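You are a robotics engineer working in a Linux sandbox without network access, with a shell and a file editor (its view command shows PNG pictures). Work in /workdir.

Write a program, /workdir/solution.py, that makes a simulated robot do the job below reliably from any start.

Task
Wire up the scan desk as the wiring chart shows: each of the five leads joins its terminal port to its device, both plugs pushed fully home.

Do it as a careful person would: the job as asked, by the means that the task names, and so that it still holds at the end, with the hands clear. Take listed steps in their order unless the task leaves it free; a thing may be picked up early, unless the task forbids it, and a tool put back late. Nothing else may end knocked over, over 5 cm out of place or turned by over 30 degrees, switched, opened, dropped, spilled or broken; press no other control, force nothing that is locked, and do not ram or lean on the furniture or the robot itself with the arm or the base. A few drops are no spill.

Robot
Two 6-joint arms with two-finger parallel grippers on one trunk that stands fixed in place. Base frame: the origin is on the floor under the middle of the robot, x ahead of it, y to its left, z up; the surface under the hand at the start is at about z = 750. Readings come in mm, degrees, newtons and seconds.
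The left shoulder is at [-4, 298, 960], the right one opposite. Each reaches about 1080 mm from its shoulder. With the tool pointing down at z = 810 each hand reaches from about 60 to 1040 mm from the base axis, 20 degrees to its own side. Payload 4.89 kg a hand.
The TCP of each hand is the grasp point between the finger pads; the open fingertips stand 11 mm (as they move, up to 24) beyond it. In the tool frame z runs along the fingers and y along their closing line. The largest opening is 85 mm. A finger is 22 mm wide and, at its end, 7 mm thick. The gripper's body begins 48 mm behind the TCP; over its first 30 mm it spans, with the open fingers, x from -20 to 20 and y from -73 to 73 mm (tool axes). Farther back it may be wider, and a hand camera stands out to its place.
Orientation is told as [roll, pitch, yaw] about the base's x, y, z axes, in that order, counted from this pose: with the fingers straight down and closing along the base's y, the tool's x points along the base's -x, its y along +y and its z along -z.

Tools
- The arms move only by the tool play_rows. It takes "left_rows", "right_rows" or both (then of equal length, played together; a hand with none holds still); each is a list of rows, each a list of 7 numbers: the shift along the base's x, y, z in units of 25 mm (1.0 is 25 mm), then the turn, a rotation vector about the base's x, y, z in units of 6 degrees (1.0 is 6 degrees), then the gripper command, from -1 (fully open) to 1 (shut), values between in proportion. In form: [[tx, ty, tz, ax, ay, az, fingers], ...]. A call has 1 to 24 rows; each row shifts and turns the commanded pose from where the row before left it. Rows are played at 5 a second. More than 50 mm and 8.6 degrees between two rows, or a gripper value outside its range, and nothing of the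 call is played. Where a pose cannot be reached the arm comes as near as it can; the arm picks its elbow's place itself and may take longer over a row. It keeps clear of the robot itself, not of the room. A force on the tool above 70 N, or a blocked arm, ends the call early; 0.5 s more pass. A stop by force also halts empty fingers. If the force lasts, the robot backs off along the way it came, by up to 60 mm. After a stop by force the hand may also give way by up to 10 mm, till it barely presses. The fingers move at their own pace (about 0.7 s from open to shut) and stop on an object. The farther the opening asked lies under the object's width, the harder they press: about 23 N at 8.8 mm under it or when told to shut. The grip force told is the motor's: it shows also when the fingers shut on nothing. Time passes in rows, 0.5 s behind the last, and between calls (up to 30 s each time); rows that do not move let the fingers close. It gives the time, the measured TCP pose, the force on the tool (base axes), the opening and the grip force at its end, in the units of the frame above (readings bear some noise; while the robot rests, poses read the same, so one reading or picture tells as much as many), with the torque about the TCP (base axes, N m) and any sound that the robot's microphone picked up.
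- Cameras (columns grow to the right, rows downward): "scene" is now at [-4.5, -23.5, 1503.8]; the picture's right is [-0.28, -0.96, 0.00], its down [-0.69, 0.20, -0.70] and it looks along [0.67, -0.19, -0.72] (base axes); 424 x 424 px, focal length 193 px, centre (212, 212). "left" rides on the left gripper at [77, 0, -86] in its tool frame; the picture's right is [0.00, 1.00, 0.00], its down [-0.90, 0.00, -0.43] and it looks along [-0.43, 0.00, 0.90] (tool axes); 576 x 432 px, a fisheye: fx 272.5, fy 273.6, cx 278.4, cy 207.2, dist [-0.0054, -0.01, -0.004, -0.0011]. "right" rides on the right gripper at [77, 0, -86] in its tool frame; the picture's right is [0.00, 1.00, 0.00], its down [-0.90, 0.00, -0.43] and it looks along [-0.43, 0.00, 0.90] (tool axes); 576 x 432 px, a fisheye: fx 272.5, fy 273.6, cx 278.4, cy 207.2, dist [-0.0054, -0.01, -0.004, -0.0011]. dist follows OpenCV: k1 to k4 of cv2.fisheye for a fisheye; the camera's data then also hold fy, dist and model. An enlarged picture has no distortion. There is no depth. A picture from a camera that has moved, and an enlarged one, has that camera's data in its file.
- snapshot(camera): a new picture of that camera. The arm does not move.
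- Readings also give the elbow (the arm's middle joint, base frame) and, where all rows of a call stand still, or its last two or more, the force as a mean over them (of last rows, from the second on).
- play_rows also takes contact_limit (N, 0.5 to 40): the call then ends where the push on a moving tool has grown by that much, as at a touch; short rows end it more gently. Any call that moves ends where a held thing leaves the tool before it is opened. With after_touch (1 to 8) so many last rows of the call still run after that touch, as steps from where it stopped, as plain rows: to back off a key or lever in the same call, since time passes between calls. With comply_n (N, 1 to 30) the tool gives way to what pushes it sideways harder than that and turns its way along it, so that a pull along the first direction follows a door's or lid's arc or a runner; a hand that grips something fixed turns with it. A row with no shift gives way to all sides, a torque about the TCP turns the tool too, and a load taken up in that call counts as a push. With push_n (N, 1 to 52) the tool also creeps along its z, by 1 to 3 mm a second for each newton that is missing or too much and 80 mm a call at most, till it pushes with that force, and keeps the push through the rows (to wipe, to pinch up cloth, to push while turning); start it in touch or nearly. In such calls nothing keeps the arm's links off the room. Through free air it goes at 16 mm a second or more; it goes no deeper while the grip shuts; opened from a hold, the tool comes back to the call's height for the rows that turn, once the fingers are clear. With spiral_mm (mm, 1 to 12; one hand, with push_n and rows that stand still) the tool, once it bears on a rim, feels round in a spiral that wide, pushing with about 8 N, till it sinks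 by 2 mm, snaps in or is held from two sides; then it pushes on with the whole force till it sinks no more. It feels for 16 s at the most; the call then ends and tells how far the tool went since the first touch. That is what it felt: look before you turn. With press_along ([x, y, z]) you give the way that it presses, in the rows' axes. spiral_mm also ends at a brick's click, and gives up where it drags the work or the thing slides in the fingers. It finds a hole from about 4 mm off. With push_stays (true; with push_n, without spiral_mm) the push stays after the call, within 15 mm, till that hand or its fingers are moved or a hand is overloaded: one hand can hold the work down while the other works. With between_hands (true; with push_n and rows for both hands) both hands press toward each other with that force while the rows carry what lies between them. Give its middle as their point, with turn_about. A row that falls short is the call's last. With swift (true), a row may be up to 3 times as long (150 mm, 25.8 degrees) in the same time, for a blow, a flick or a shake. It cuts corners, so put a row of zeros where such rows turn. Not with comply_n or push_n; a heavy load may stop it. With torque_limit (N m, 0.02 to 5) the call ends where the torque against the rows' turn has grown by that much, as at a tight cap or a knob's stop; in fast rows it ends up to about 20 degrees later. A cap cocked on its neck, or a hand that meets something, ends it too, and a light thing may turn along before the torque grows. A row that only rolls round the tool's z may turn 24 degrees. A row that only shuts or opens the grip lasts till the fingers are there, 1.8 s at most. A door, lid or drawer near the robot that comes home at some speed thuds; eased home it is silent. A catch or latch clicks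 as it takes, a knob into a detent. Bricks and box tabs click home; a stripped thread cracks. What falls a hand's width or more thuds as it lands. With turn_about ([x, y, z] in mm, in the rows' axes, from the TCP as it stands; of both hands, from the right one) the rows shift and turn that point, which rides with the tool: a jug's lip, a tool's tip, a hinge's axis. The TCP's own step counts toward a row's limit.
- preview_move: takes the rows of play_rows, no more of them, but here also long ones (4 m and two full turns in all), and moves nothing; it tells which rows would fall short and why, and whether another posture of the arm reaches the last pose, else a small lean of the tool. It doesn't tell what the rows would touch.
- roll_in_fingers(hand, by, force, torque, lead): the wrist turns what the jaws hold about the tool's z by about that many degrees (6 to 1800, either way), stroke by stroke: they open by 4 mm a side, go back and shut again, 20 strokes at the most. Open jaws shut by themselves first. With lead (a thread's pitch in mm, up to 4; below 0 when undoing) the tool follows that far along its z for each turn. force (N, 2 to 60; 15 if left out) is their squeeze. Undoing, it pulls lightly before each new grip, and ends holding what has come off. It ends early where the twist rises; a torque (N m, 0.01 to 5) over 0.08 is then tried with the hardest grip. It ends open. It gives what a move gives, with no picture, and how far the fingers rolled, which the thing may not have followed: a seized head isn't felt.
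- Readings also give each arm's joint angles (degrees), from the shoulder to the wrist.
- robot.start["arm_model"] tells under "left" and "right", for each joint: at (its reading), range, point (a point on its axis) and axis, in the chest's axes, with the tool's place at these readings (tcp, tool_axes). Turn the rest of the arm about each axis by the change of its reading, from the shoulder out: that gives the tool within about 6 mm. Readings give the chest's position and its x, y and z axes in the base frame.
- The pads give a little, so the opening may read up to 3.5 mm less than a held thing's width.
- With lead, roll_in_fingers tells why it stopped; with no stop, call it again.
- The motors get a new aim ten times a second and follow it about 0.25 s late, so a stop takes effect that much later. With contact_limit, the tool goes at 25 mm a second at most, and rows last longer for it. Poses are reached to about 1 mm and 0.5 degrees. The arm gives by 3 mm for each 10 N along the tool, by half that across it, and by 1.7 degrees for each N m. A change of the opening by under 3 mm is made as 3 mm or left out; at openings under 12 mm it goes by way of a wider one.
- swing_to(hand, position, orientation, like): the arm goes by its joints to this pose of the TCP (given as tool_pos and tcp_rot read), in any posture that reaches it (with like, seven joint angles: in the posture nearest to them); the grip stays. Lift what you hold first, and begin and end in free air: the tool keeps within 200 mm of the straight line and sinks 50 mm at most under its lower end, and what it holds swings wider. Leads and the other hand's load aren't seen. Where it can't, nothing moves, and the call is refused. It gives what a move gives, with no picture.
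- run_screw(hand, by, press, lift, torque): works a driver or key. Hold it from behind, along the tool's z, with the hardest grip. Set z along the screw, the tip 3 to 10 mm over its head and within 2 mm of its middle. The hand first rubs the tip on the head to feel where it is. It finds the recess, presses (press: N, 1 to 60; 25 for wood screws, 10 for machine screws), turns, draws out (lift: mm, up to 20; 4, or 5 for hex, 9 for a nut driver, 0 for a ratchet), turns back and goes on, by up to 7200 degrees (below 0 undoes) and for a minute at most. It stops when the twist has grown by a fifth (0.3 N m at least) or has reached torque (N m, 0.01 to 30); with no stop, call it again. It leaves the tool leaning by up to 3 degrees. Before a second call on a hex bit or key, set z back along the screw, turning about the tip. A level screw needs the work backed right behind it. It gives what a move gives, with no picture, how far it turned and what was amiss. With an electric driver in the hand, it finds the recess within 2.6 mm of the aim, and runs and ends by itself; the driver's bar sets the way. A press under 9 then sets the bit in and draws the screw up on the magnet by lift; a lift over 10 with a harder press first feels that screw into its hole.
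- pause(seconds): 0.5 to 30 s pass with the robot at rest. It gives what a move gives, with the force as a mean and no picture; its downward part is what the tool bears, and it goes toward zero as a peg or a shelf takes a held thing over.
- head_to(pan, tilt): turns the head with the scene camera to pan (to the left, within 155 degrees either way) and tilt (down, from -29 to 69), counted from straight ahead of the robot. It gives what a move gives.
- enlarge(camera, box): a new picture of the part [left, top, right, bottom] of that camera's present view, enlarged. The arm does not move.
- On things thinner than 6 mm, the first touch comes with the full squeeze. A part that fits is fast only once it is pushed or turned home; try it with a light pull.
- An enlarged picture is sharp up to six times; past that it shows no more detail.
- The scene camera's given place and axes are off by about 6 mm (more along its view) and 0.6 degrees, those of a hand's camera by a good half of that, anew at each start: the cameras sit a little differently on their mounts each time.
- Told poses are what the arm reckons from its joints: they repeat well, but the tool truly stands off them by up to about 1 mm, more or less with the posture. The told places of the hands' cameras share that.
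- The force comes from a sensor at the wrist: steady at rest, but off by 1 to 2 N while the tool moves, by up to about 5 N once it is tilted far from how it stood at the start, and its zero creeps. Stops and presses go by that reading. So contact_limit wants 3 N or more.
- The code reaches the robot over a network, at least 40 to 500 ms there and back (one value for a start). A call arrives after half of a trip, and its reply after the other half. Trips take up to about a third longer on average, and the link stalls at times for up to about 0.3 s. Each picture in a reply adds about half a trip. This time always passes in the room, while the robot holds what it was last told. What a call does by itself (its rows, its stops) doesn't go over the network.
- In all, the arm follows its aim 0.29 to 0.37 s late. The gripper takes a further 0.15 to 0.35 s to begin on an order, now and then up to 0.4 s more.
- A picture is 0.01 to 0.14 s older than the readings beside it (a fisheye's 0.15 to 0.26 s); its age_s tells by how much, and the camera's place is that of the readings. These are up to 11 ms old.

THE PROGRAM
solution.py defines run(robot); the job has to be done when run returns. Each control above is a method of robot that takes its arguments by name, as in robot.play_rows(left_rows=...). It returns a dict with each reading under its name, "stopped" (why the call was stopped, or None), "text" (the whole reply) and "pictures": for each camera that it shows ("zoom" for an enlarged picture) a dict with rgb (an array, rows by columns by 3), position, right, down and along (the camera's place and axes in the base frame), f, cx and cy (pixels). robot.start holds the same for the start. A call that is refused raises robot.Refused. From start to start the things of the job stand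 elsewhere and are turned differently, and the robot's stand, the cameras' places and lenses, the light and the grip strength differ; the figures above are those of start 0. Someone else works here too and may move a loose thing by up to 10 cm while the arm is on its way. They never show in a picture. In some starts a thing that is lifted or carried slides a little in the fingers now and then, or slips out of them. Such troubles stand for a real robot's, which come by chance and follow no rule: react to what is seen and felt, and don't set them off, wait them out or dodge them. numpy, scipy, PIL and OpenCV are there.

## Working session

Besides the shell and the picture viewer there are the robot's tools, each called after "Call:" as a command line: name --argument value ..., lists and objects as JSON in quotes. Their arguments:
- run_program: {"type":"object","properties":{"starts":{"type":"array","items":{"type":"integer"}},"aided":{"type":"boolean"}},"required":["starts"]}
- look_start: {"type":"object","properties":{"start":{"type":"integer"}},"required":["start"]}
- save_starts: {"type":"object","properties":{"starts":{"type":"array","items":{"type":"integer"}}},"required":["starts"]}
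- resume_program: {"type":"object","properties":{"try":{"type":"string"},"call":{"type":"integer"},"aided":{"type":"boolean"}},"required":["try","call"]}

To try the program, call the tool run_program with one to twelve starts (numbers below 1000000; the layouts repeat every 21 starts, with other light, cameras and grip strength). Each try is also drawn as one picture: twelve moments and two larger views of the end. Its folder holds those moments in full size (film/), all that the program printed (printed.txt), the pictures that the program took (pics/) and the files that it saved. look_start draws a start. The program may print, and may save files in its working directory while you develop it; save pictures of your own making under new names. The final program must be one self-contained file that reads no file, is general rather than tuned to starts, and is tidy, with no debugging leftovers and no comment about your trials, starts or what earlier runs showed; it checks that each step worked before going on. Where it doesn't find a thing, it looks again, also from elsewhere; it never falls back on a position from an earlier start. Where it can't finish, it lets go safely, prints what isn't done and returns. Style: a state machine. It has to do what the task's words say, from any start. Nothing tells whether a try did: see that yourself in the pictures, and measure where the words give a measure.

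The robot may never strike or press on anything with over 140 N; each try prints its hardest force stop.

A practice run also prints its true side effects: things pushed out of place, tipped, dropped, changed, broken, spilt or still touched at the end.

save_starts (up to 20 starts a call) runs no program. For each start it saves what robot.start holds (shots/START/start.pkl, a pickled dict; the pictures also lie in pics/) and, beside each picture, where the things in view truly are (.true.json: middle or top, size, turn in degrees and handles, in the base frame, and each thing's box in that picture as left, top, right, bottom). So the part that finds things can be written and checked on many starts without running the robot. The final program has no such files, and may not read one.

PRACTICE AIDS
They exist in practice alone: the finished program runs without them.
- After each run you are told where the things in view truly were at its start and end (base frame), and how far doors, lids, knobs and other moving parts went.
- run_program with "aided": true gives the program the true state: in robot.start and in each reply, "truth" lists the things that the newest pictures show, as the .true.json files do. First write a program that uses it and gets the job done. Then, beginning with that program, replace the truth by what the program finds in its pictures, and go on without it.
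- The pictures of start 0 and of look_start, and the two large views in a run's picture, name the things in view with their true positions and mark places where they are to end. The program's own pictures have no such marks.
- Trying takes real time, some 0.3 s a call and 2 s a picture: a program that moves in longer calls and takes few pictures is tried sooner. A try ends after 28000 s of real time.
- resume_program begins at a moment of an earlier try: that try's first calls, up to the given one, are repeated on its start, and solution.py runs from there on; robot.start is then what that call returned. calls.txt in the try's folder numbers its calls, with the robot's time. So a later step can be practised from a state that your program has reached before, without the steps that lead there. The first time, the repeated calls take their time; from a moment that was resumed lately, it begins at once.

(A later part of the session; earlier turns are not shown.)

```bash
cd /workdir && sed -n 420,860p solution.py
```

```text
        return self.at([-self.kind.body[0] / 2, 0, 0])

    @property
    def nose(self):
        return self.at([self.kind.tip[0], 0, 0])

    @property
    def tail(self):
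        return self.at([-self.kind.body[0] - BOOT, 0, 0])

    @property
    def on_its_side(self):
        return not self.kind.round and abs(self.axes[2, 1]) > abs(self.axes[2, 2])

    @property
    def breadth(self):
        """Of its body, seen from above."""
        upward = np.array([1.0, 0.0]) if self.kind.round else np.abs(self.axes[2, :0:-1])
        return float(upward @ self.kind.body[1:] / np.linalg.norm(upward))


@dataclass(eq=False)
class Lead:
    row: int                                        # of the chart
    colour: tuple
    other_colours: list
    kind: Kind
    sockets: list                                   # the left one first
    loose: list = field(default_factory=list)       # its plugs that were last seen lying about
    misses: list = field(default_factory=list)      # places where a close look found no plug

    @property
    def empty_sockets(self):
        return [socket for socket in self.sockets if not socket.filled]

    def beside_lane(self, socket, place):
        """How far a place is to the left of where this lead's cable hangs from a socket."""
        return place[1] - socket.place[1] + (10 if socket is self.sockets[0] else -10)

    def note(self, sightings):
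        """Keep the surest of some sightings, given as (score, plug), as the loose plugs."""
        rated = [(score - 0.2 * sum(np.linalg.norm(plug.middle - miss) < 30 for miss in self.misses), plug)
                 for score, plug in sightings]
        self.loose = []
        for score, plug in sorted(rated, key=lambda item: -item[0]):
            if score > 0.45 and len(self.loose) < len(self.empty_sockets) and all(
                    np.linalg.norm(plug.middle - other.middle) > 15 for other in self.loose):
                self.loose.append(plug)

    def pairs(self):
        """Which loose plug goes to which socket, as (socket, plug), such that the ends don't cross."""
        if len(self.loose) == len(self.empty_sockets):
            return list(zip(self.empty_sockets, sorted(self.loose, key=lambda plug: -plug.tail[1])))
        return [(min(self.empty_sockets, key=lambda socket: np.linalg.norm(socket.place - plug.place)), plug)
                for plug in self.loose]


def within(distance, limit):
    """How surely (0 to 1) a distance is under a limit."""
    return float(np.clip((limit - distance) / 15, 0, 1))


class Task:
    """A loose plug, the socket that it is to go into, and how its cable runs in one of the head's views."""

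    def __init__(self, lead, socket, plug, views):
        self.lead, self.socket, self.plug = lead, socket, plug
        self.view = min(views, key=lambda view: abs(view.project(plug.at(-80 * X))[0] - view.size[0] / 2))
        path = np.vstack([np.linspace(plug.place, plug.tail, 9, endpoint=False),
                          trace_cable([self.view], lead, plug, 160)])
        self.cable = np.linspace(path[:-1], path[1:], 4, endpoint=False, axis=1).reshape(-1, 3)

    def side_of(self, other):
        return np.sign(other.plug.middle[1] - self.plug.middle[1])

    def sweeps(self, side, place, margin):
        """How surely the cable, on the way to the socket, comes over a place that is now to one side (1 is left)."""
        return within(side * self.lead.beside_lane(self.socket, place), margin)

    def covered_by(self, other, stretch):
        """How plainly the other's colour takes the place of this cable's, somewhere in a stretch of it."""
        own, theirs = (self.view.sample(self.cable[None, stretch], self.view.coloured([task.lead.colour]))
                       for task in (self, other))
        return np.max(theirs - own)

    def lifts(self, other):
        """How much (0 to 1) taking up this plug takes another along, whose cable lies across it."""
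        crossing = np.argwhere(np.linalg.norm((self.cable[:, None] - other.cable)[..., :2], axis=-1) < 4)
        if len(crossing) == 0 or self.lead is other.lead:
            return 0.0
        first = crossing[np.argmin(crossing.sum(axis=1))]
        own, theirs = crossing[crossing.sum(axis=1) < first.sum() + 30].T
        under = self.covered_by(other, own) > max(other.covered_by(self, theirs), 0)
        return float(under * np.prod(1 - first / 240))


def best_first(harm, effort):
    """The task to begin with, in the order with the least harm. harm[i, j] is done if i comes before j."""
    @lru_cache(maxsize=None)
    def least(rest):
        return min((harm[first, list(rest)].sum() + least(rest - {first}) for first in rest), default=0.0)

    tasks = frozenset(range(len(harm)))
    return min(tasks, key=lambda first: 1.2 * harm[first].sum() + least(tasks - {first}) + effort[first])


def rod(start, end, start_width, end_width):
    angles = np.linspace(0, 2 * np.pi, 24, endpoint=False)
    return np.array([[x, width / 2 * np.cos(a), width / 2 * np.sin(a)]
                     for x, width in ((start, start_width), (end, end_width)) for a in angles])


def body_corners(kind, inset=0.0):
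    """Points whose hull is a plug's body, in the plug's axes."""
    length, width, height = np.array(kind.body) - 2 * inset
    if kind.round:
        return rod(-inset, -inset - length, width, width)
    return np.array([[x, y, z] for x in (-inset, -inset - length)
                     for y in (-width / 2, width / 2) for z in (-height / 2, height / 2)])


def plug_pattern(view, plug, reach):
    """How a plug would look on a map of the desk at 1 mm to a cell: weights for its inside and its rim."""
    def drawn(local):
        flat = view.on_plane(view.project(plug.at(local)), plug.middle, Z) - plug.middle
        image = np.zeros((2 * reach + 1, 2 * reach + 1), np.uint8)
        cv2.fillConvexPoly(image, cv2.convexHull(np.round((flat[:, :2] + reach) * 16).astype(np.int32)), 1, shift=4)
        return image

    rear = -plug.kind.body[0]
    body, boot = drawn(body_corners(plug.kind, 0.8)), drawn(rod(rear, rear - BOOT - 3, 6, 2))
    cable = drawn(rod(rear, rear - BOOT - 12, 7, 14))
    near, far = (cv2.dilate(body, cv2.getStructuringElement(cv2.MORPH_ELLIPSE, (n, n))) for n in (3, 11))
    rim, boot = far & ~near & ~cable & 1, boot & ~body & 1
    return (0.85 * body / body.sum() + 0.15 * boot / max(boot.sum(), 1) - rim / rim.sum()).astype(np.float32)


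def find_plugs(view, lead, middle, size):
    """The lead's plugs that lie on a piece of the desk, as (score, plug), the surest first."""
    middle = np.array([middle[0], middle[1], DESK_Z + lead.kind.body[2] / 2])
    points = grid(middle, X, Y, size, 1.0)
    own = view.sample(points, view.coloured([lead.colour]))
    covered = view.sample(points, view.coloured(lead.other_colours))
    image = np.maximum(own, 0.5 * covered)
    headings = np.arange(-180, 180, 8)
    scores = []
    for heading in headings:
        plug = Plug.lying(lead.kind, middle + turn(0, 0, heading) @ [lead.kind.body[0] / 2, 0, 0], heading)
        scores.append(cv2.filter2D(image, -1, plug_pattern(view, plug, 44), borderType=cv2.BORDER_CONSTANT))
    best, choice = np.max(scores, axis=0), np.argmax(scores, axis=0)
    found = []
    for _ in range(3):
        _, score, _, (u, v) = cv2.minMaxLoc(best)
        heading = headings[choice[v, u]]
        plug = Plug.lying(lead.kind, points[v, u] + turn(0, 0, heading) @ [lead.kind.body[0] / 2, 0, 0], heading)
        if score > 0.5 and view.shows(np.array([plug.nose, plug.tail])).all():
            found.append((score, plug))
        for along in (-12, 0, 12):
            cv2.circle(best, tuple(int(c) for c in (u, v) + along * plug.axes[:2, 0]), 11, 0.0, -1)
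    return found


def outline_edges(view, lead, plug, reach):
    """Points of the body's outline, their outward directions in the picture, and where its edge is seen.

    The edge is where the lead's colour falls off most steeply. Also gives the share of the outline that is on it.
    """
    rounding = 0.2 if plug.kind.round else 1.5
    corners = body_corners(plug.kind, rounding)
    if not view.shows(plug.at(corners)).any():
        return np.empty((0, 3)), np.empty((0, 2)), np.empty((0, 2)), 0.0
    pixels = view.project(plug.at(corners))
    hull = cv2.convexHull(pixels.astype(np.float32), returnPoints=False).ravel()
    scale = view.scale(plug.middle)
    points, normals = [], []
    for a, b in zip(hull, np.roll(hull, -1)):
        side = pixels[b] - pixels[a]
        length = np.linalg.norm(side)
        count = int(length * scale / 0.8 + 0.6)
        for share in (np.arange(count) + 0.5) / max(count, 1):
            points.append(corners[a] + share * (corners[b] - corners[a]))
            normals.append(np.array([side[1], -side[0]]) / length)
    points, normals = np.array(points), np.array(normals)
    steps = np.arange(-reach - 0.7, reach + 0.75, 0.1)
    scales = ((plug.at(points) - view.position) @ view.axes[2] / view.focal[0])[:, None]
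    lines = (view.project(plug.at(points))[:, None] + normals[:, None] * ((steps + rounding) / scales)[..., None])
    own, other, tint = (cv2.remap(image, *lines.astype(np.float32).transpose(2, 0, 1), cv2.INTER_LINEAR) for image in (
        view.coloured([lead.colour]), view.coloured(lead.other_colours), view.tint(lead.colour)))
    steps = steps[7:-7]
    is_edge = (own[:, :-14] > 0.5) & (tint[:, 14:] < 0.55 * tint[:, :-14])
    fall = np.where(is_edge, (tint[:, 5:-9] - tint[:, 9:-5]) * (1 - 0.5 * np.abs(steps) / reach), 0)
    offset = steps[np.argmax(fall, axis=1)]
    edges = view.project(plug.at(points)) + normals * offset[:, None] / scales
    open_view = (other.max(axis=1) < 0.5) & view.shows(plug.at(points), 4)
    seen = (fall.max(axis=1) > 0) & open_view
    share = np.sum(seen & (np.abs(offset) < 0.6)) / max(open_view.sum(), 0.5 * len(points))
    return points[seen], normals[seen] * scales[seen], edges[seen], share


def fit_plug(views, lead, guess, spread, reaches=(5.0, 3.0, 1.5, 1.0)):
    """The pose near a guess whose outline fits the views, and the share of the outline that does.

    spread tells how far off the guess may be, along and about the plug's own axes.
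    """
    change = np.zeros(6)
    for reach in reaches:
        edges = [outline_edges(view, lead, guess.moved(change), reach) for view in views]

        def residuals(values):
            plug = guess.moved(values)
            misses = np.concatenate([np.sum((view.project(plug.at(points)) - seen) * normals, axis=1)
                                     for view, (points, normals, seen, _) in zip(views, edges)]) / (reach / 5)
            return np.concatenate([0.5 * softened(misses), values / spread])

        change = least_squares(residuals, change, x_scale=np.minimum(spread, 2), max_nfev=12).x
    plug = guess.moved(change)
    return plug, float(np.mean([outline_edges(view, lead, plug, 1.0)[3] for view in views]))


def fit_loose_plug(views, lead, rough):
    """Fit a plug that the first view shows. It mostly lies on the desk, but may be propped up or dangle."""
    kind, fits = lead.kind, []
    may_roll = np.array([1, 1, 1, 0.01 if kind.round else 1, 1, 1])
    for roll in (0,) if kind.round else (0, 90):
        plug, share = fit_plug(views, lead, Plug.lying(kind, rough.place, rough.heading, roll), PROPPED_UP * may_roll)
        flat, merit = Plug.lying(kind, plug.place, plug.heading, roll), share
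        if plug.middle[2] - flat.middle[2] < 1.8 and plug.angle_to(flat) < 7:
            plug, merit = fit_plug(views, lead, flat, ON_THE_DESK, (2.0, 1.0))
        fits.append((merit - 0.05 * plug.on_its_side, plug, share))
    if max(fit[2] for fit in fits) < 0.75:
        sight = rough.middle - views[0].position
        for rise, pitch, swing in product((6, 17, 28, 38), (5, 45), (-20, 20)):
            axes = turn(0, pitch, rough.heading + swing)
            guess = Plug(kind, rough.middle + sight * rise / sight[2] + axes[:, 0] * kind.body[0] / 2, axes)
            plug, share = fit_plug(views, lead, guess, DANGLING * may_roll, (8.0, 5.0, 3.0, 1.5, 1.0))
            fits.append((share - 0.1, plug, share))
    return max(fits, key=lambda fit: fit[0])[1:]


def trace_cable(views, lead, plug, length):
    """Points along a plug's cable, 4 mm apart, from its boot on; on the desk, unless the views tell otherwise."""
    masks = [cv2.GaussianBlur(np.maximum(view.coloured([lead.colour]), 0.45 * view.coloured(lead.other_colours)),
                              (0, 0), 1.0 / view.scale(plug.middle)) for view in views]
    swings, climbs = np.array(list(product(np.arange(-30, 31, 3), np.arange(-15, 16, 5) if views[1:] else [-10]))).T
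    path, ahead = [plug.tail], -plug.axes[:, 0]
    while len(path) * 4 < length:
        yaw, pitch = np.radians(heading_of(ahead) + swings), np.arcsin(ahead[2]) + np.radians(climbs)
        directions = np.stack([np.cos(pitch) * np.cos(yaw), np.cos(pitch) * np.sin(yaw), np.sin(pitch)], -1)
        fan = path[-1] + directions[:, None] * np.arange(2.0, 15.0)[:, None]
        fan[..., 2] = np.maximum(fan[..., 2], DESK_Z + CABLE / 2)
        covers = [view.sample(fan, mask).mean(axis=1) for view, mask in zip(views, masks) if view.shows(fan).all()]
        if not covers or np.mean(covers, axis=0).max() < 0.25:
            break
        best = np.argmax(np.mean(covers, axis=0) - np.hypot(swings, climbs) / 600 - fan[:, -1, 2] / 150)
        ahead = (fan[best, 2] - path[-1]) / np.linalg.norm(fan[best, 2] - path[-1])
        path.append(fan[best, 2])


# ---------------------------------------------------------------- where the fingers can go

@dataclass
class Hold:
    """A pose of the hand around a point of a lead, which has some width there, with the opening to get there."""
    position: np.ndarray
    axes: np.ndarray
    point: np.ndarray
    width: float
    opening: float
    floor: float = 0.0          # what is lower than this over the desk is passed over
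    on_cable: bool = False

    @property
    def clearance(self):
        """Of the open fingers' lowest corner over the desk."""
        corners = [[x, side * (self.opening / 2 + 7), FINGER_TIP] for x in (-11, 11) for side in (-1, 1)]
        return float(np.min(corners @ self.axes[2]) + self.position[2] - DESK_Z)

    def backed(self, distance):
        """The hand's pose some way back along the fingers."""
        return self.position - distance * self.axes[:, 2], self.axes

    def moved(self, shift, angle):
        """The hand's pose after it has been shifted, and turned about the upright through its fingertips."""
        axes = turn(0, 0, angle) @ self.axes
        return self.position + shift + (FINGER_TIP - 5) * (self.axes - axes)[:, 2], axes

    def room(self):
        """Points that fill the room of the fingers as they come down and shut, and the room between them."""
        local = np.array([[x, side * y, FINGER_TIP - up]
                          for up in (-1, 1, 3, 5, 8, 11, 14, 18, 22, 26, 30, 35, 40, 45, 50)
                          for y in np.arange((self.width / 2 + 2) % 1.5, self.opening / 2 + (9 if up < 6 else 15), 1.5)
                          for x in np.arange(-12.5, 13, 2.5) for side in (-1, 1)])
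        points = self.position + local @ self.axes.T
        matter = points[:, 2] > DESK_Z + max(self.floor, 1.0)
        between = np.abs(local[:, 1]) < self.width / 2 + 1.9
        return points[matter & ~between], points[matter & between]


class Clutter:
    """Where the leads lie around one plug, going by their colours in views from two sides."""

    def __init__(self, views, plug, own, leads):
        self.views, self.plug, self.own, self.leads = views, plug, own, leads
        self.half_height = plug.kind.body[1 if plug.on_its_side else 2] / 2
        self.outlines = [np.zeros(view.rgb.shape[:2], np.uint8) for view in views]
        for view, outline in zip(views, self.outlines):
            for part in (body_corners(plug.kind, -1.0), rod(-plug.kind.body[0], -plug.kind.body[0] - BOOT, 10, 8)):
                cv2.fillConvexPoly(outline, cv2.convexHull(np.round(view.project(plug.at(part))).astype(np.int32)), 1)

    def occupied(self, points, own_from=DESK_Z):
        """Which points lie within a lead; for the plug's own lead, only those from some height on.

        Only a lead that hangs from a socket can be high up.
        """
        on_plug = np.array([view.sample(points[None], outline)[0] > 0
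                            for view, outline in zip(self.views, self.outlines)])
        outside = np.array([~view.shows(points) for view in self.views])
        found = np.zeros(len(points), bool)
        for lead in self.leads:
            seen = np.array([view.sample(points[None], view.coloured([lead.colour]))[0] > 0.5 for view in self.views])
            hidden = on_plug & (points[:, 2] < self.plug.middle[2] + self.half_height)
            possible = points[:, 2] < DESK_Z + 20
            for socket in lead.sockets:
                possible |= socket.filled & (np.linalg.norm(points - socket.place, axis=1) < 190)
            if lead is self.own:
                seen, hidden = seen & ~on_plug, on_plug if len(lead.empty_sockets) == 1 else hidden
                possible &= points[:, 2] > own_from
            found |= possible & seen.any(axis=0) & (seen | hidden | outside).all(axis=0)
        return found

    def crowding(self, hold):
        fingers, between = hold.room()
        return int(self.occupied(fingers).sum() + self.occupied(between, own_from=hold.point[2] + 17).sum())

    def crowding_along(self, hold, shift):
        """How much is in the fingers' way as they drag a cable low over the desk."""
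        raised = replace(hold, position=hold.position + 10 * Z, point=hold.point + 30 * Z)
        return sum(self.crowding(replace(raised, position=raised.position + share * shift))
                   for share in (0.2, 0.4, 0.6, 0.8, 1.0))

    def room_map(self, cable):
        """For the desk around the plug, the distance to the nearest other thing; as a function of points."""
        plug = self.plug
        points = grid(np.array([*plug.middle[:2], DESK_Z + CABLE / 2]), X, Y, (440, 440), 1.0)
        own, taken = (np.any([view.sample(points, view.coloured(colours)) > 0.5 for view in self.views], axis=0)
                      .astype(np.uint8) for colours in ([self.own.colour], self.own.other_colours))
        for path, thickness in ((cable, 12), (np.array([plug.place, plug.tail]), 32)):
            cv2.polylines(own, [(path - points[0, 0])[:, :2].astype(np.int32)], False, 0, thickness)
        free = np.any([view.shows(points) for view in self.views], axis=0) & (own + taken == 0)
        room = cv2.distanceTransform(free.astype(np.uint8), cv2.DIST_L2, 3)
        return lambda places: room[tuple(np.clip(places - points[0, 0], 0, 440).astype(int).T[1::-1])]

    def cover(self, height):
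        """Where along the plug, from the front of its body, a cable passes over it within some height."""
        kind = self.plug.kind
        along = np.arange(-kind.body[0] - BOOT, kind.tip[0], 1.0)
        tops = np.where((along < 0) & (along > -kind.body[0]), self.half_height, 2.5)
        line, own_from = self.plug.at(along[:, None] * X), self.plug.tail[2] + 16
        return along[np.any([self.occupied(line + (tops + rise)[:, None] * Z, own_from)
                             for rise in np.arange(0.0, height + 1, 2.0)], axis=0)]


def working_holds(plug):
    """Holds from which a plug can be pushed home: leaning back, with the fingers behind the body's front."""
    axes = tool_axes(0, -TILT, plug.heading)
    position = plug.place - HOLD_BEHIND * (turn(0, 0, plug.heading) @ X)
    position[2] = plug.middle[2] - plug.kind.body[2] / 2 + HOLD_RISE
    return [Hold(position, axes, plug.middle, plug.kind.body[1], plug.kind.body[1] + slack) for slack in (12.0, 6.0)]


def moving_holds(plug, cable):
    """Holds on a plug or its cable that are only good for shifting it; upright, or leaning back and aside."""
    def hold_at(point, direction, width, least_clearance, lean, roll, **more):
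        axes = tool_axes(roll, -lean, wrap(2 * heading_of(direction)) / 2)
        position = point - axes @ [6.0 * bool(lean), 0, FINGER_TIP - 9]
        hold = Hold(position, axes, point, width, max(width + 7, 14), **more)
        hold.position = hold.backed(max(least_clearance - hold.clearance, 0) / -axes[2, 2])[0]
        return hold

    holds = []
    for lean, roll in ((0, 0), (TILT, 0), (TILT, 12), (TILT, -12)):
        for point in plug.at(np.arange(-plug.kind.body[0] - 2, 3.0, 4.0)[:, None] * X):
            holds.append(hold_at(point, plug.axes[:, 0], plug.breadth, 1.0, lean, roll))
            if not roll:
                holds.append(hold_at(point, plug.axes[:, 0], plug.breadth, CABLE + 0.3, lean, roll, floor=8.5))
        for index in range(1, min(len(cable) - 3, 10 if roll else len(cable)), 2):
            behind, ahead = cable[index + 3], cable[max(index - 3, 0)]
            point = (behind + ahead + 2 * cable[index]) / 4
            holds.append(hold_at(point, ahead - behind, CABLE + 2, 0.0, lean, roll, on_cable=True))
    return holds


def kink_hold(plug, cable):
    """An upright hold across the sharpest bend of a plug's cable, or None if too little of it was traced."""
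    path = np.vstack([plug.tail + 4 * plug.axes[:, 0], cable]) * [1, 1, 0]
    if len(path) < 7:
        return None
    index = 3 + np.argmax(np.linalg.norm(path[:-6] + path[6:] - 2 * path[3:-3], axis=1))
    ahead, behind = path[index - 3], path[index + 3]
    point = (ahead + behind + 2 * path[index]) / 4 + (DESK_Z + CABLE / 2) * Z
    axes = tool_axes(0, 0, wrap(2 * heading_of(ahead - behind)) / 2)
    return Hold(point + (FINGER_TIP - 1.5) * Z, axes, point, 14.0, 22.0, on_cable=True)


def ways_to_shift(plug, hold):
    """Where a hold can take a plug, as (the hand's shift, its turn, the plug's new pose).

    A plug that is held by its cable can only be dragged, and swings in line as it follows.
    """
    arm, yaw = (plug.middle - hold.point) * [1, 1, 0], heading_of(-hold.axes[:, 0])
    turning_range = max(-80, -MOST_YAW - yaw), min(80, MOST_YAW - yaw)
    for shift in grid(STILL, X, Y, (240, 240 if hold.on_cable else 400), 10.0).reshape(-1, 3):
        distance, slant = np.linalg.norm(shift), wrap(heading_of(arm) - heading_of(-shift))
        if distance < 25 or (hold.on_cable and abs(slant) > 65):
            continue
        if hold.on_cable:
            trailing = 2 * np.arctan(np.tan(np.radians(slant) / 2) * np.exp(-distance / np.linalg.norm(arm)))
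            turns = [np.degrees(trailing) - slant]
        else:
            turns = np.array([-25.0, 0.0, 25.0]) - plug.heading
        for angle in set(np.clip(turns, *turning_range)):
            place = hold.point + shift + turn(0, 0, angle) @ (plug.place - hold.point)
            yield shift, angle, Plug.lying(plug.kind, place, plug.heading + angle)


# ---------------------------------------------------------------- the arms

def enlarge(robot, camera, whole, points):
    """An enlarged picture around some points; whole is the camera's present full view."""
    pixels = whole.project(points).reshape(-1, 2)
    side = int(np.clip(np.ptp(pixels, axis=0).max(), whole.size.min() / 6, whole.size.min()))
    corner = np.clip((pixels.min(0) + pixels.max(0) - side) / 2, 0, whole.size - side).astype(int)
    box = [int(value) for value in (*corner, *(corner + side))]
    reply = robot.enlarge(camera=camera, box=box)
    return reply["pictures"]["zoom"]


class Arm:
    """One arm with its gripper and camera. It keeps track of the pose that it was last told."""
```

```bash
cd /workdir && sed -n 860,1240p solution.py
```

```text
    FULLY_OPEN = 85.0
    # The corners of the fingers, the knuckles, the gripper's body and the camera, in the tool's axes.
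    CORNERS = np.array([[x, side * y, z] for side in (-1, 1) for x, y, z in (
        (11, 22, 24), (-11, 22, 24), (20, 52, -40), (-20, 52, -40), (-53, 25, -78), (-53, 25, -122),
        (88, 22, -78), (101, 22, -106))], float)

    def __init__(self, robot, side):
        self.robot, self.side, self.reading = robot, side, robot.start
        self.base = np.array([60.0, 420.0 if side == "left" else -420.0, 960.0])
        self.aim, self.aim_axes = self.position, self.axes
        self.opening = self.FULLY_OPEN
        self.mount = np.zeros(6)
        self.desk_colour = None
        self.heard = ""
        self.whole = View(robot.start["pictures"][side])
        self.lens = self.axes.T @ (self.whole.position - self.position)
        self.lens_axes = self.whole.axes @ self.axes

    @property
    def position(self):
        return np.array(self.reading[self.side + "_tool_pos"], float)

    @property
    def axes(self):
        return tool_axes(*self.reading[self.side + "_tcp_rot"])

    @property
    def force(self):
        return np.array(self.reading[self.side + "_wrist_force"], float)

    @property
    def width(self):
        return float(self.reading[self.side + "_width"])

    def reaches(self, position, axes):
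        """Whether the wrist, 242 mm behind the TCP, is within the span of the arm's two long links."""
        x, y, z = position - 242 * axes[:, 2] - self.base
        return np.hypot(np.sqrt(max(x * x + y * y - 134 ** 2, 0)) - 100, z) < 797

    def play(self, steps, **options):
        """Play steps of (shift, rotation vector). Returns why they were stopped, or None."""
        fingers = 1 - 2 * self.opening / self.FULLY_OPEN
        for first in range(0, len(steps), 24):
            batch = steps[first:first + 24]
            rows = [[*map(float, shift / 25), *map(float, twist / 6), float(fingers)] for shift, twist in batch]
            self.reading = self.robot.play_rows(**{self.side + "_rows": rows}, **options)
            self.heard += "".join(line for line in self.reading["text"].splitlines() if line.startswith("heard"))
            for shift, twist in batch:
                self.aim = self.aim + shift
                self.aim_axes = Rotation.from_rotvec(twist, degrees=True).as_matrix() @ self.aim_axes
            if self.reading["stopped"]:
                self.aim, self.aim_axes = self.position, self.axes
                return self.reading["stopped"]
        return None

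    def steps_to(self, poses, pace):
        steps, position, axes = [], self.aim, self.aim_axes
        for next_position, next_axes in poses:
            shift = next_position - position
            twist = Rotation.from_matrix(next_axes @ axes.T).as_rotvec(degrees=True)
            if twist[2] * (heading_of(-next_axes[:, 0]) - heading_of(-axes[:, 0])) < -90 ** 2:
                twist *= 1 - 360 / np.linalg.norm(twist)        # the short way round would overwind the wrist
            count = int(np.ceil(max(np.linalg.norm(shift) / pace, np.linalg.norm(twist) / 8) - 1e-3))
            steps += [(shift / count, twist / count) for _ in range(count)]
            position, axes = next_position, next_axes
        return steps

    def move(self, *poses, pace=45.0, rest=0):
        """Go through poses in free air, then stand still for some rows."""
        stopped = self.play(self.steps_to(poses, pace) + [(STILL, STILL)] * rest)
        missing = np.linalg.norm(self.position - self.aim)
        self.aim, self.aim_axes = self.position, self.axes
        if stopped:
            raise Trouble(f"the {self.side} arm was stopped: {stopped}")
        if missing > 15:
            raise Trouble(f"the {self.side} arm fell {missing:.0f} mm short of its aim")

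    def shift(self, offset, pace=45.0, rest=0):
        self.move((self.aim + offset, self.aim_axes), pace=pace, rest=rest)

    def feel(self, offset, limit, pace=3.0):
        """Go slowly until something pushes back. True if it did; the aim then stays where the hand got to."""
        start, axes = self.aim, self.aim_axes
        touched = self.play(self.steps_to([(start + offset, axes)], pace), contact_limit=limit)
        if touched:
            self.aim, self.aim_axes = start + offset * ((self.position - start) @ offset) / (offset @ offset), axes
        return bool(touched)

    def drag(self, *poses):
        """Go slowly through poses with a cable in the fingers. Where it snags, stop and give it some slack."""
        start = self.aim
        if self.play(self.steps_to(poses, 5.0), contact_limit=4.5):
            back = (start - self.aim) * [1, 1, 0]
            self.shift(back * 25 / max(np.linalg.norm(back), 25), pace=5.0)

    def grip(self, opening):
        self.opening = opening
        self.play([(STILL, STILL)] * 2)

    def viewpoint(self, target, axes, distance, lean):
        """The pose from which the camera sees a target, lean degrees from the tool's z toward the fingers."""
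        sight = axes @ [-np.sin(np.radians(lean)), 0.0, np.cos(np.radians(lean))]
        return target - distance * sight - axes @ self.lens, axes

    def look(self, points):
        """An enlarged picture that shows these points."""
        self.whole.position = self.position + self.axes @ (self.lens + self.mount[:3])
        self.whole.axes = self.lens_axes @ self.axes.T
        view = View(enlarge(self.robot, self.side, self.whole, points), self.axes).mounted(self.mount)
        view.desk_colour = self.desk_colour
        return view

    def finger_middle(self, view):
        """Where a view shows the middle between the shut fingers, along the tool's y: their backs mirror each other."""
        points = grid(self.position + self.axes @ [11.0, 0.0, 12.0], *self.axes.T[1:], (self.width + 18, 16), 0.1)
        grey = cv2.GaussianBlur(np.log(view.sample(points).mean(axis=2) + 10), (0, 0), 1.5)
        edges = np.sqrt(np.abs(np.gradient(grey.mean(axis=0)))).astype(np.float32)
        scores = cv2.matchTemplate(np.pad(edges, 50, mode="edge"), edges[::-1].copy(), cv2.TM_CCOEFF_NORMED).ravel()
        return (np.argmax(scores) - 50) * 0.05 if scores.max() > 0.6 else 0.0


# ---------------------------------------------------------------- the job

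class Job:
    """The state machine. Each state is a method that returns the next state, or None at the end."""

    HEAD_POSES = ((-8, 35), (-22, 33), (8, 37))                     # (pan, tilt), one after the other
    STRIPS = (140.0, -200.0, -540.0)                                # the desk is surveyed in strips along y
    MEASURING_TURNS = ((45, 0), (22, 35), (22, -35), (8, 0))        # the tool's (tilt, yaw)
    WORK_OPENING = 50.0                                             # the fingers are then out of the camera's way
    HOVER = 60.0                                                    # back from a hold, the fingers clear all plugs
    STANDOFF = 24.0                                                 # from here the hole shows over the plug's nose
    POKES = ((0, 0), (0, 2), (0, -2), (1.6, 0), (-1.6, 0))          # (left, up) from where the hole is seen
    MOST_FAILURES = 7                                               # for one socket
    MOST_CLEARINGS = 2                                              # for one socket
    MOST_SHIFTS = 4                                                 # of one plug, in a row
    MOST_SETBACKS = 4                                               # in a row, before a task is chosen again

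    def __init__(self, robot):
        self.robot = robot
        self.arms = (Arm(robot, "left"), Arm(robot, "right"))
        self.scene = self.desk_colour = self.chart = None
        self.head_mount = np.zeros(6)
        self.strips = []                                            # the head's last views of the desk
        self.sockets, self.leads = [], []
        self.inward = X                                             # into the sockets
        self.looks = self.setbacks = self.shifts = self.pokes = self.pops = 0
        self.checked = False                                        # every plug was looked at after the last work
        # What is being worked on:
        self.arm = self.arms[1]
        self.lead = self.socket = self.plug = self.clutter = self.hold = None
        self.in_the_way = None                                      # how surely a place is in another plug's way
        self.held = None                                            # the plug in the tool's axes
        self.held_look = None                                       # the same by its outline alone, to tell a slip by

    def run(self):
        state = self.survey
        while state:
            try:
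                state = state()
            except (Trouble, self.robot.Refused, ValueError, cv2.error) as trouble:     # the last two: a senseless fit
                print(f"{state.__name__}: {trouble}")
                self.setbacks += 1
                if state == self.finish:
                    return
                state = self.recover if self.setbacks <= self.MOST_SETBACKS else self.finish

    # -- the room

    def depth(self, points):
        """How far points lie behind the devices' fronts; negative before them."""
        return (points - self.sockets[0].place) @ self.inward

    def possible(self, arm, position, axes, mind_desk=True):
        """Whether an arm reaches a pose, with its hand clear of the devices and the desk."""
        corners = position + Arm.CORNERS @ axes.T
        depth, rise = self.depth(corners), corners[:, 2] - DESK_Z
        return arm.reaches(position, axes) and (rise.min() > -1 or not mind_desk) and np.all(
            (depth < -3) | ((depth < 45) & (rise > DEVICE_RISE)))

    def seated(self, socket, gap=None):
        """The pose of a plug in a socket, or with its nose a gap before it."""
        back = 0.0 if gap is None else socket.kind.tip[0] + gap
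        return Plug(socket.kind, socket.place - back * self.inward, turn(0, 0, heading_of(self.inward)))

    def lead_of(self, socket):
        return next(lead for lead in self.leads if socket in lead.sockets)

    def arms_for(self, plug):
        """The arms that can hold a plug in this pose, the one at work first."""
        hold = working_holds(plug)[0]
        return sorted((arm for arm in self.arms if arm.reaches(hold.position + 10 * self.inward, hold.axes)),
                      key=lambda arm: arm is not self.arm)

    # -- moving and looking

    def travel(self, arm, position, axes, rest=0):
        """Take an empty hand somewhere, over the plugs and cables."""
        height = DESK_Z + 100
        poses = [(arm.aim + max(height - arm.aim[2], 0) * Z, arm.aim_axes),
                 (position + max(height - position[2], 0) * Z, axes), (position, axes)]
        arm.move(*poses, rest=rest)

    def park(self, arm):
        home = np.array([450.0, 480.0 if arm.side == "left" else -750.0, 1100.0])
        if np.linalg.norm(arm.aim - home) > 15:
            self.travel(arm, home, tool_axes())

    def put_to_work(self, arm):
        for other in self.arms:
            if other is not arm:
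                self.park(other)
        self.arm, arm.opening = arm, self.WORK_OPENING

    def viewing_side(self):
        """The side (1 is left) from which the hand looks first; it changes after each failure."""
        return (1 if self.arm.side == "left" else -1) * (-1) ** self.socket.failures

    def look_down(self, target, heading, roll, distance, half):
        """Look at a piece of the desk from beside and behind a heading, as steeply as there is room for."""
        yaw = np.clip(heading if abs(heading) <= 90 else wrap(heading + 180), -45, 45)
        for tilt in (15, 25, 35, 45):
            for share in (1.0, 0.5, 0.0):
                pose = self.arm.viewpoint(target, tool_axes(roll, -tilt, yaw * share), distance, 5)
                if self.possible(self.arm, *pose):
                    self.travel(self.arm, *pose, rest=2)
                    return self.arm.look(grid(target, pose[1][:, 0], pose[1][:, 1], (2 * half, 2 * half), half))
        raise Trouble("the hand can't get to a place to look from")

    def turn_head(self, attempt):
        pan, tilt = self.HEAD_POSES[attempt % len(self.HEAD_POSES)]
        self.robot.head_to(pan=pan, tilt=tilt)
        self.scene = View(self.robot.snapshot(camera="scene")["pictures"]["scene"]).mounted(self.head_mount)

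    def scene_view(self, points):
        view = View(enlarge(self.robot, "scene", self.scene, points), self.scene.carrier).mounted(self.head_mount)
        view.desk_colour = self.desk_colour
        return view

    def desk_views(self):
        for arm in self.arms:
            self.park(arm)
        return [self.scene_view(grid(np.array([780.0, y, DESK_Z + 20]), X, Y, (400, 400), 200))
                for y in self.STRIPS]

    def loose_plugs(self, view, lead, middle, size):
        """What find_plugs finds, without the devices and the plugs that are in their sockets."""
        taken = [view.on_plane(view.project(self.seated(socket).middle), (DESK_Z + 5) * Z, Z)
                 for socket in lead.sockets if socket.filled]
        return [(score, plug) for score, plug in find_plugs(view, lead, middle, size)
                if self.depth(plug.middle) < 5 and all(np.linalg.norm(plug.middle - place) > 25 for place in taken)]

    # -- states: getting to know the desk

    def survey(self):
        """Find the row of sockets and the chart with the head's camera."""
        self.turn_head(self.looks)
        self.looks += 1
        views = self.desk_views()
        self.sockets = socket_row(views)
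        if len(self.sockets) < 2 * LEAD_COUNT:
            raise Trouble(f"only {len(self.sockets)} sockets are seen")
        middle = np.mean([socket.place for socket in self.sockets], axis=0)
        self.desk_colour = views[1].median_colour(grid(middle - [160, 0, SOCKET_RISE], X, Y, (200, 300), 5))
        for y in (0.0, -400.0, 400.0):
            wide = self.scene_view(grid(np.array([middle[0] + 200, y, DESK_Z + 250]), Y, Z, (800, 400), 200))
            bars = chart_bars(wide)
            if bars:
                left, right = (np.mean([bar[side] for bar in bars], axis=0) for side in (0, 1))
                frame = np.array([left - 0.95 * (right - left), right + 0.95 * (right - left)])
                close = self.scene_view(wide.position + 1000 * wide.rays(frame))
                bars = chart_bars(close)
                if bars:
                    self.chart = [(bar[2], [chart_label(close, bars, row, side) for side in (0, 1)])
                                  for row, bar in enumerate(bars)]
                    return self.measure
        raise Trouble("the wiring chart is not seen")

    def sight_sockets(self):
        """Have both hands see the sockets from several sides. Returns the shots, and the sockets' rough places."""
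        places = np.array([socket.place for socket in self.sockets])
        shots, offset, doubt = [], STILL, 75.0                      # offset: from where the head's camera saw them
        for index, arm in reversed(list(enumerate(self.arms))):
            self.put_to_work(arm)
            own = max(sum(arm.reaches(place + offset - 20 * X, tool_axes(0, -TILT, 0)) for place in places), 2)
            ends = places[[0, own - 1] if arm.side == "left" else [-1, -own]]
            for count, target in enumerate(np.linspace(*ends, max(own, 6))):
                poses = (arm.viewpoint(target + offset, tool_axes(0, -tilt, yaw), 260, 22 - 0.3 * tilt)
                         for tilt, yaw in np.roll(self.MEASURING_TURNS, -count, axis=0))
                pose = next((pose for pose in poses if arm.reaches(*pose)), None)
                if pose:
                    self.travel(arm, *pose, rest=2)
                    view = arm.look(grid(target + offset, pose[1][:, 1], Z, (260, 20), 10))
                    sightings, shift = first_sightings(view, places + offset, doubt)
                    shots.append((index, view, sightings))
                    if len(sightings) > 1:
                        offset, doubt = offset + shift, 35.0
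            arm.desk_colour = np.median([view.median_colour(grid(view.on_plane(view.size / 2, places[0], Z) - [
                70, 0, SOCKET_RISE], X, Y, (80, 200), 5)) for owner, view, _ in shots if owner == index], axis=0)
        return shots, places + offset

    def measure(self):
        """Find the sockets' exact places, kinds and labels. That also shows how the cameras sit on their mounts."""
        shots, places = self.sight_sockets()
        if not any(sightings for _, _, sightings in shots):
            raise Trouble("the hands' cameras see no socket")
        places, mounts, _ = adjust(shots, places, np.zeros((2, 6)), (20.0, 5.0, 1.5))

        inward = np.cross(places[0] - places[-1], Z) / np.linalg.norm(places[0] - places[-1])
        votes = [[] for _ in places]
        for owner, view, sightings in shots:
            view.mounted(mounts[owner])
            sightings.clear()
            for index, place in enumerate(places):
                score, seen, kind = match_socket(view, place, inward, KINDS, 3.0)
                if score > 0.85 and view.shows(place, 14 / view.scale(place)):
                    sightings.append((index, view.project(seen)))
                    whole = view.shows(grid(place + LABEL_RISE * Z, Y, Z, (76, 16), 4)).all()
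                    votes[index].append((kind, whole - view.rays(view.project(place)) @ -inward, view))
        useful = np.bincount([owner for owner, _, sightings in shots if sightings], minlength=2)
        if not all(votes) or useful.min() < 5:
            raise Trouble("the hands' cameras did not see the sockets well enough")
        places, mounts, errors = adjust(shots, places, mounts, (0.45,))
        if np.percentile(errors, 80) > 1.0:
            raise Trouble("the views of the sockets don't agree")

        self.inward = np.cross(places[0] - places[-1], Z) / np.linalg.norm(places[0] - places[-1])
        for arm, mount in zip(self.arms, mounts):
            arm.mount = mount
        self.head_mount = head_mount(self.scene, [socket.place for socket in self.sockets], places)
        for socket, place, seen in zip(self.sockets, places, votes):
            kinds = [kind for kind, _, _ in seen]
            socket.place, socket.kind = place, max(KINDS, key=kinds.count)
            socket.label = socket_label(max(seen, key=lambda vote: vote[1])[2], place, self.inward)
        return self.read_chart

    def read_chart(self):
        """Match the chart's words to the sockets' labels; that tells which lead joins which two."""
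        words = [word for _, pair in self.chart for word in pair]
        scores = np.array([[likeness(word, socket.label) for socket in self.sockets] for word in words])
        rows, columns = linear_sum_assignment(scores, maximize=True)
        colours = [colour for colour, _ in self.chart]
        leads = []
        for row, colour in enumerate(colours):
            sockets = [self.sockets[index] for index in sorted(columns[2 * row:2 * row + 2])]
            if sockets[0].kind is not sockets[1].kind or scores[rows, columns][2 * row:2 * row + 2].min() < 0.5:
                raise Trouble(f"row {row + 1} of the chart doesn't match the sockets")
            leads.append(Lead(row + 1, colour, colours[:row] + colours[row + 1:], sockets[0].kind, sockets))
        # Short spans go first, so that the long ones come to lie around them.
        self.leads = sorted(leads, key=lambda lead: np.linalg.norm(lead.sockets[0].place - lead.sockets[1].place))
        return self.overview

    def overview(self):
        """Find the loose plugs with the head's camera. After trouble it looks from another pose."""
        leads = [lead for lead in self.leads if lead.empty_sockets]
        if leads:
            self.turn_head(self.looks - 1 + sum(socket.failures for socket in self.sockets))
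            self.strips = self.desk_views()
        for lead in leads:
            lead.note([item for view, y in zip(self.strips, self.STRIPS)
                       for item in self.loose_plugs(view, lead, np.array([760.0, y]), (400, 480))]
                      + [(0.6, plug) for plug in lead.loose])
        return self.choose

    def search(self):
        """Go along the devices with the hands' cameras, for a plug that the head's camera doesn't find."""
        self.socket.failures += 1
        back = (70, 70, 200)[self.socket.failures % 3] * self.inward + SOCKET_RISE * Z
        targets = np.linspace(self.sockets[0].place + 50 * Y, self.sockets[-1].place, 6) - back
        for target in sorted(targets, key=lambda place: np.linalg.norm(place - self.socket.place)):
            for arm in self.arms_for(Plug.lying(self.lead.kind, target, 0.0))[:1]:
                self.put_to_work(arm)
                view = self.look_down(target, 0.0, 14 * self.viewing_side(), 310, 130)
                self.lead.note(self.loose_plugs(view, self.lead, target, (320, 320)))
                if self.lead.loose:
                    return self.choose
        return self.overview
    # -- states: taking up a plug

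    def harm(self, task, later):
```

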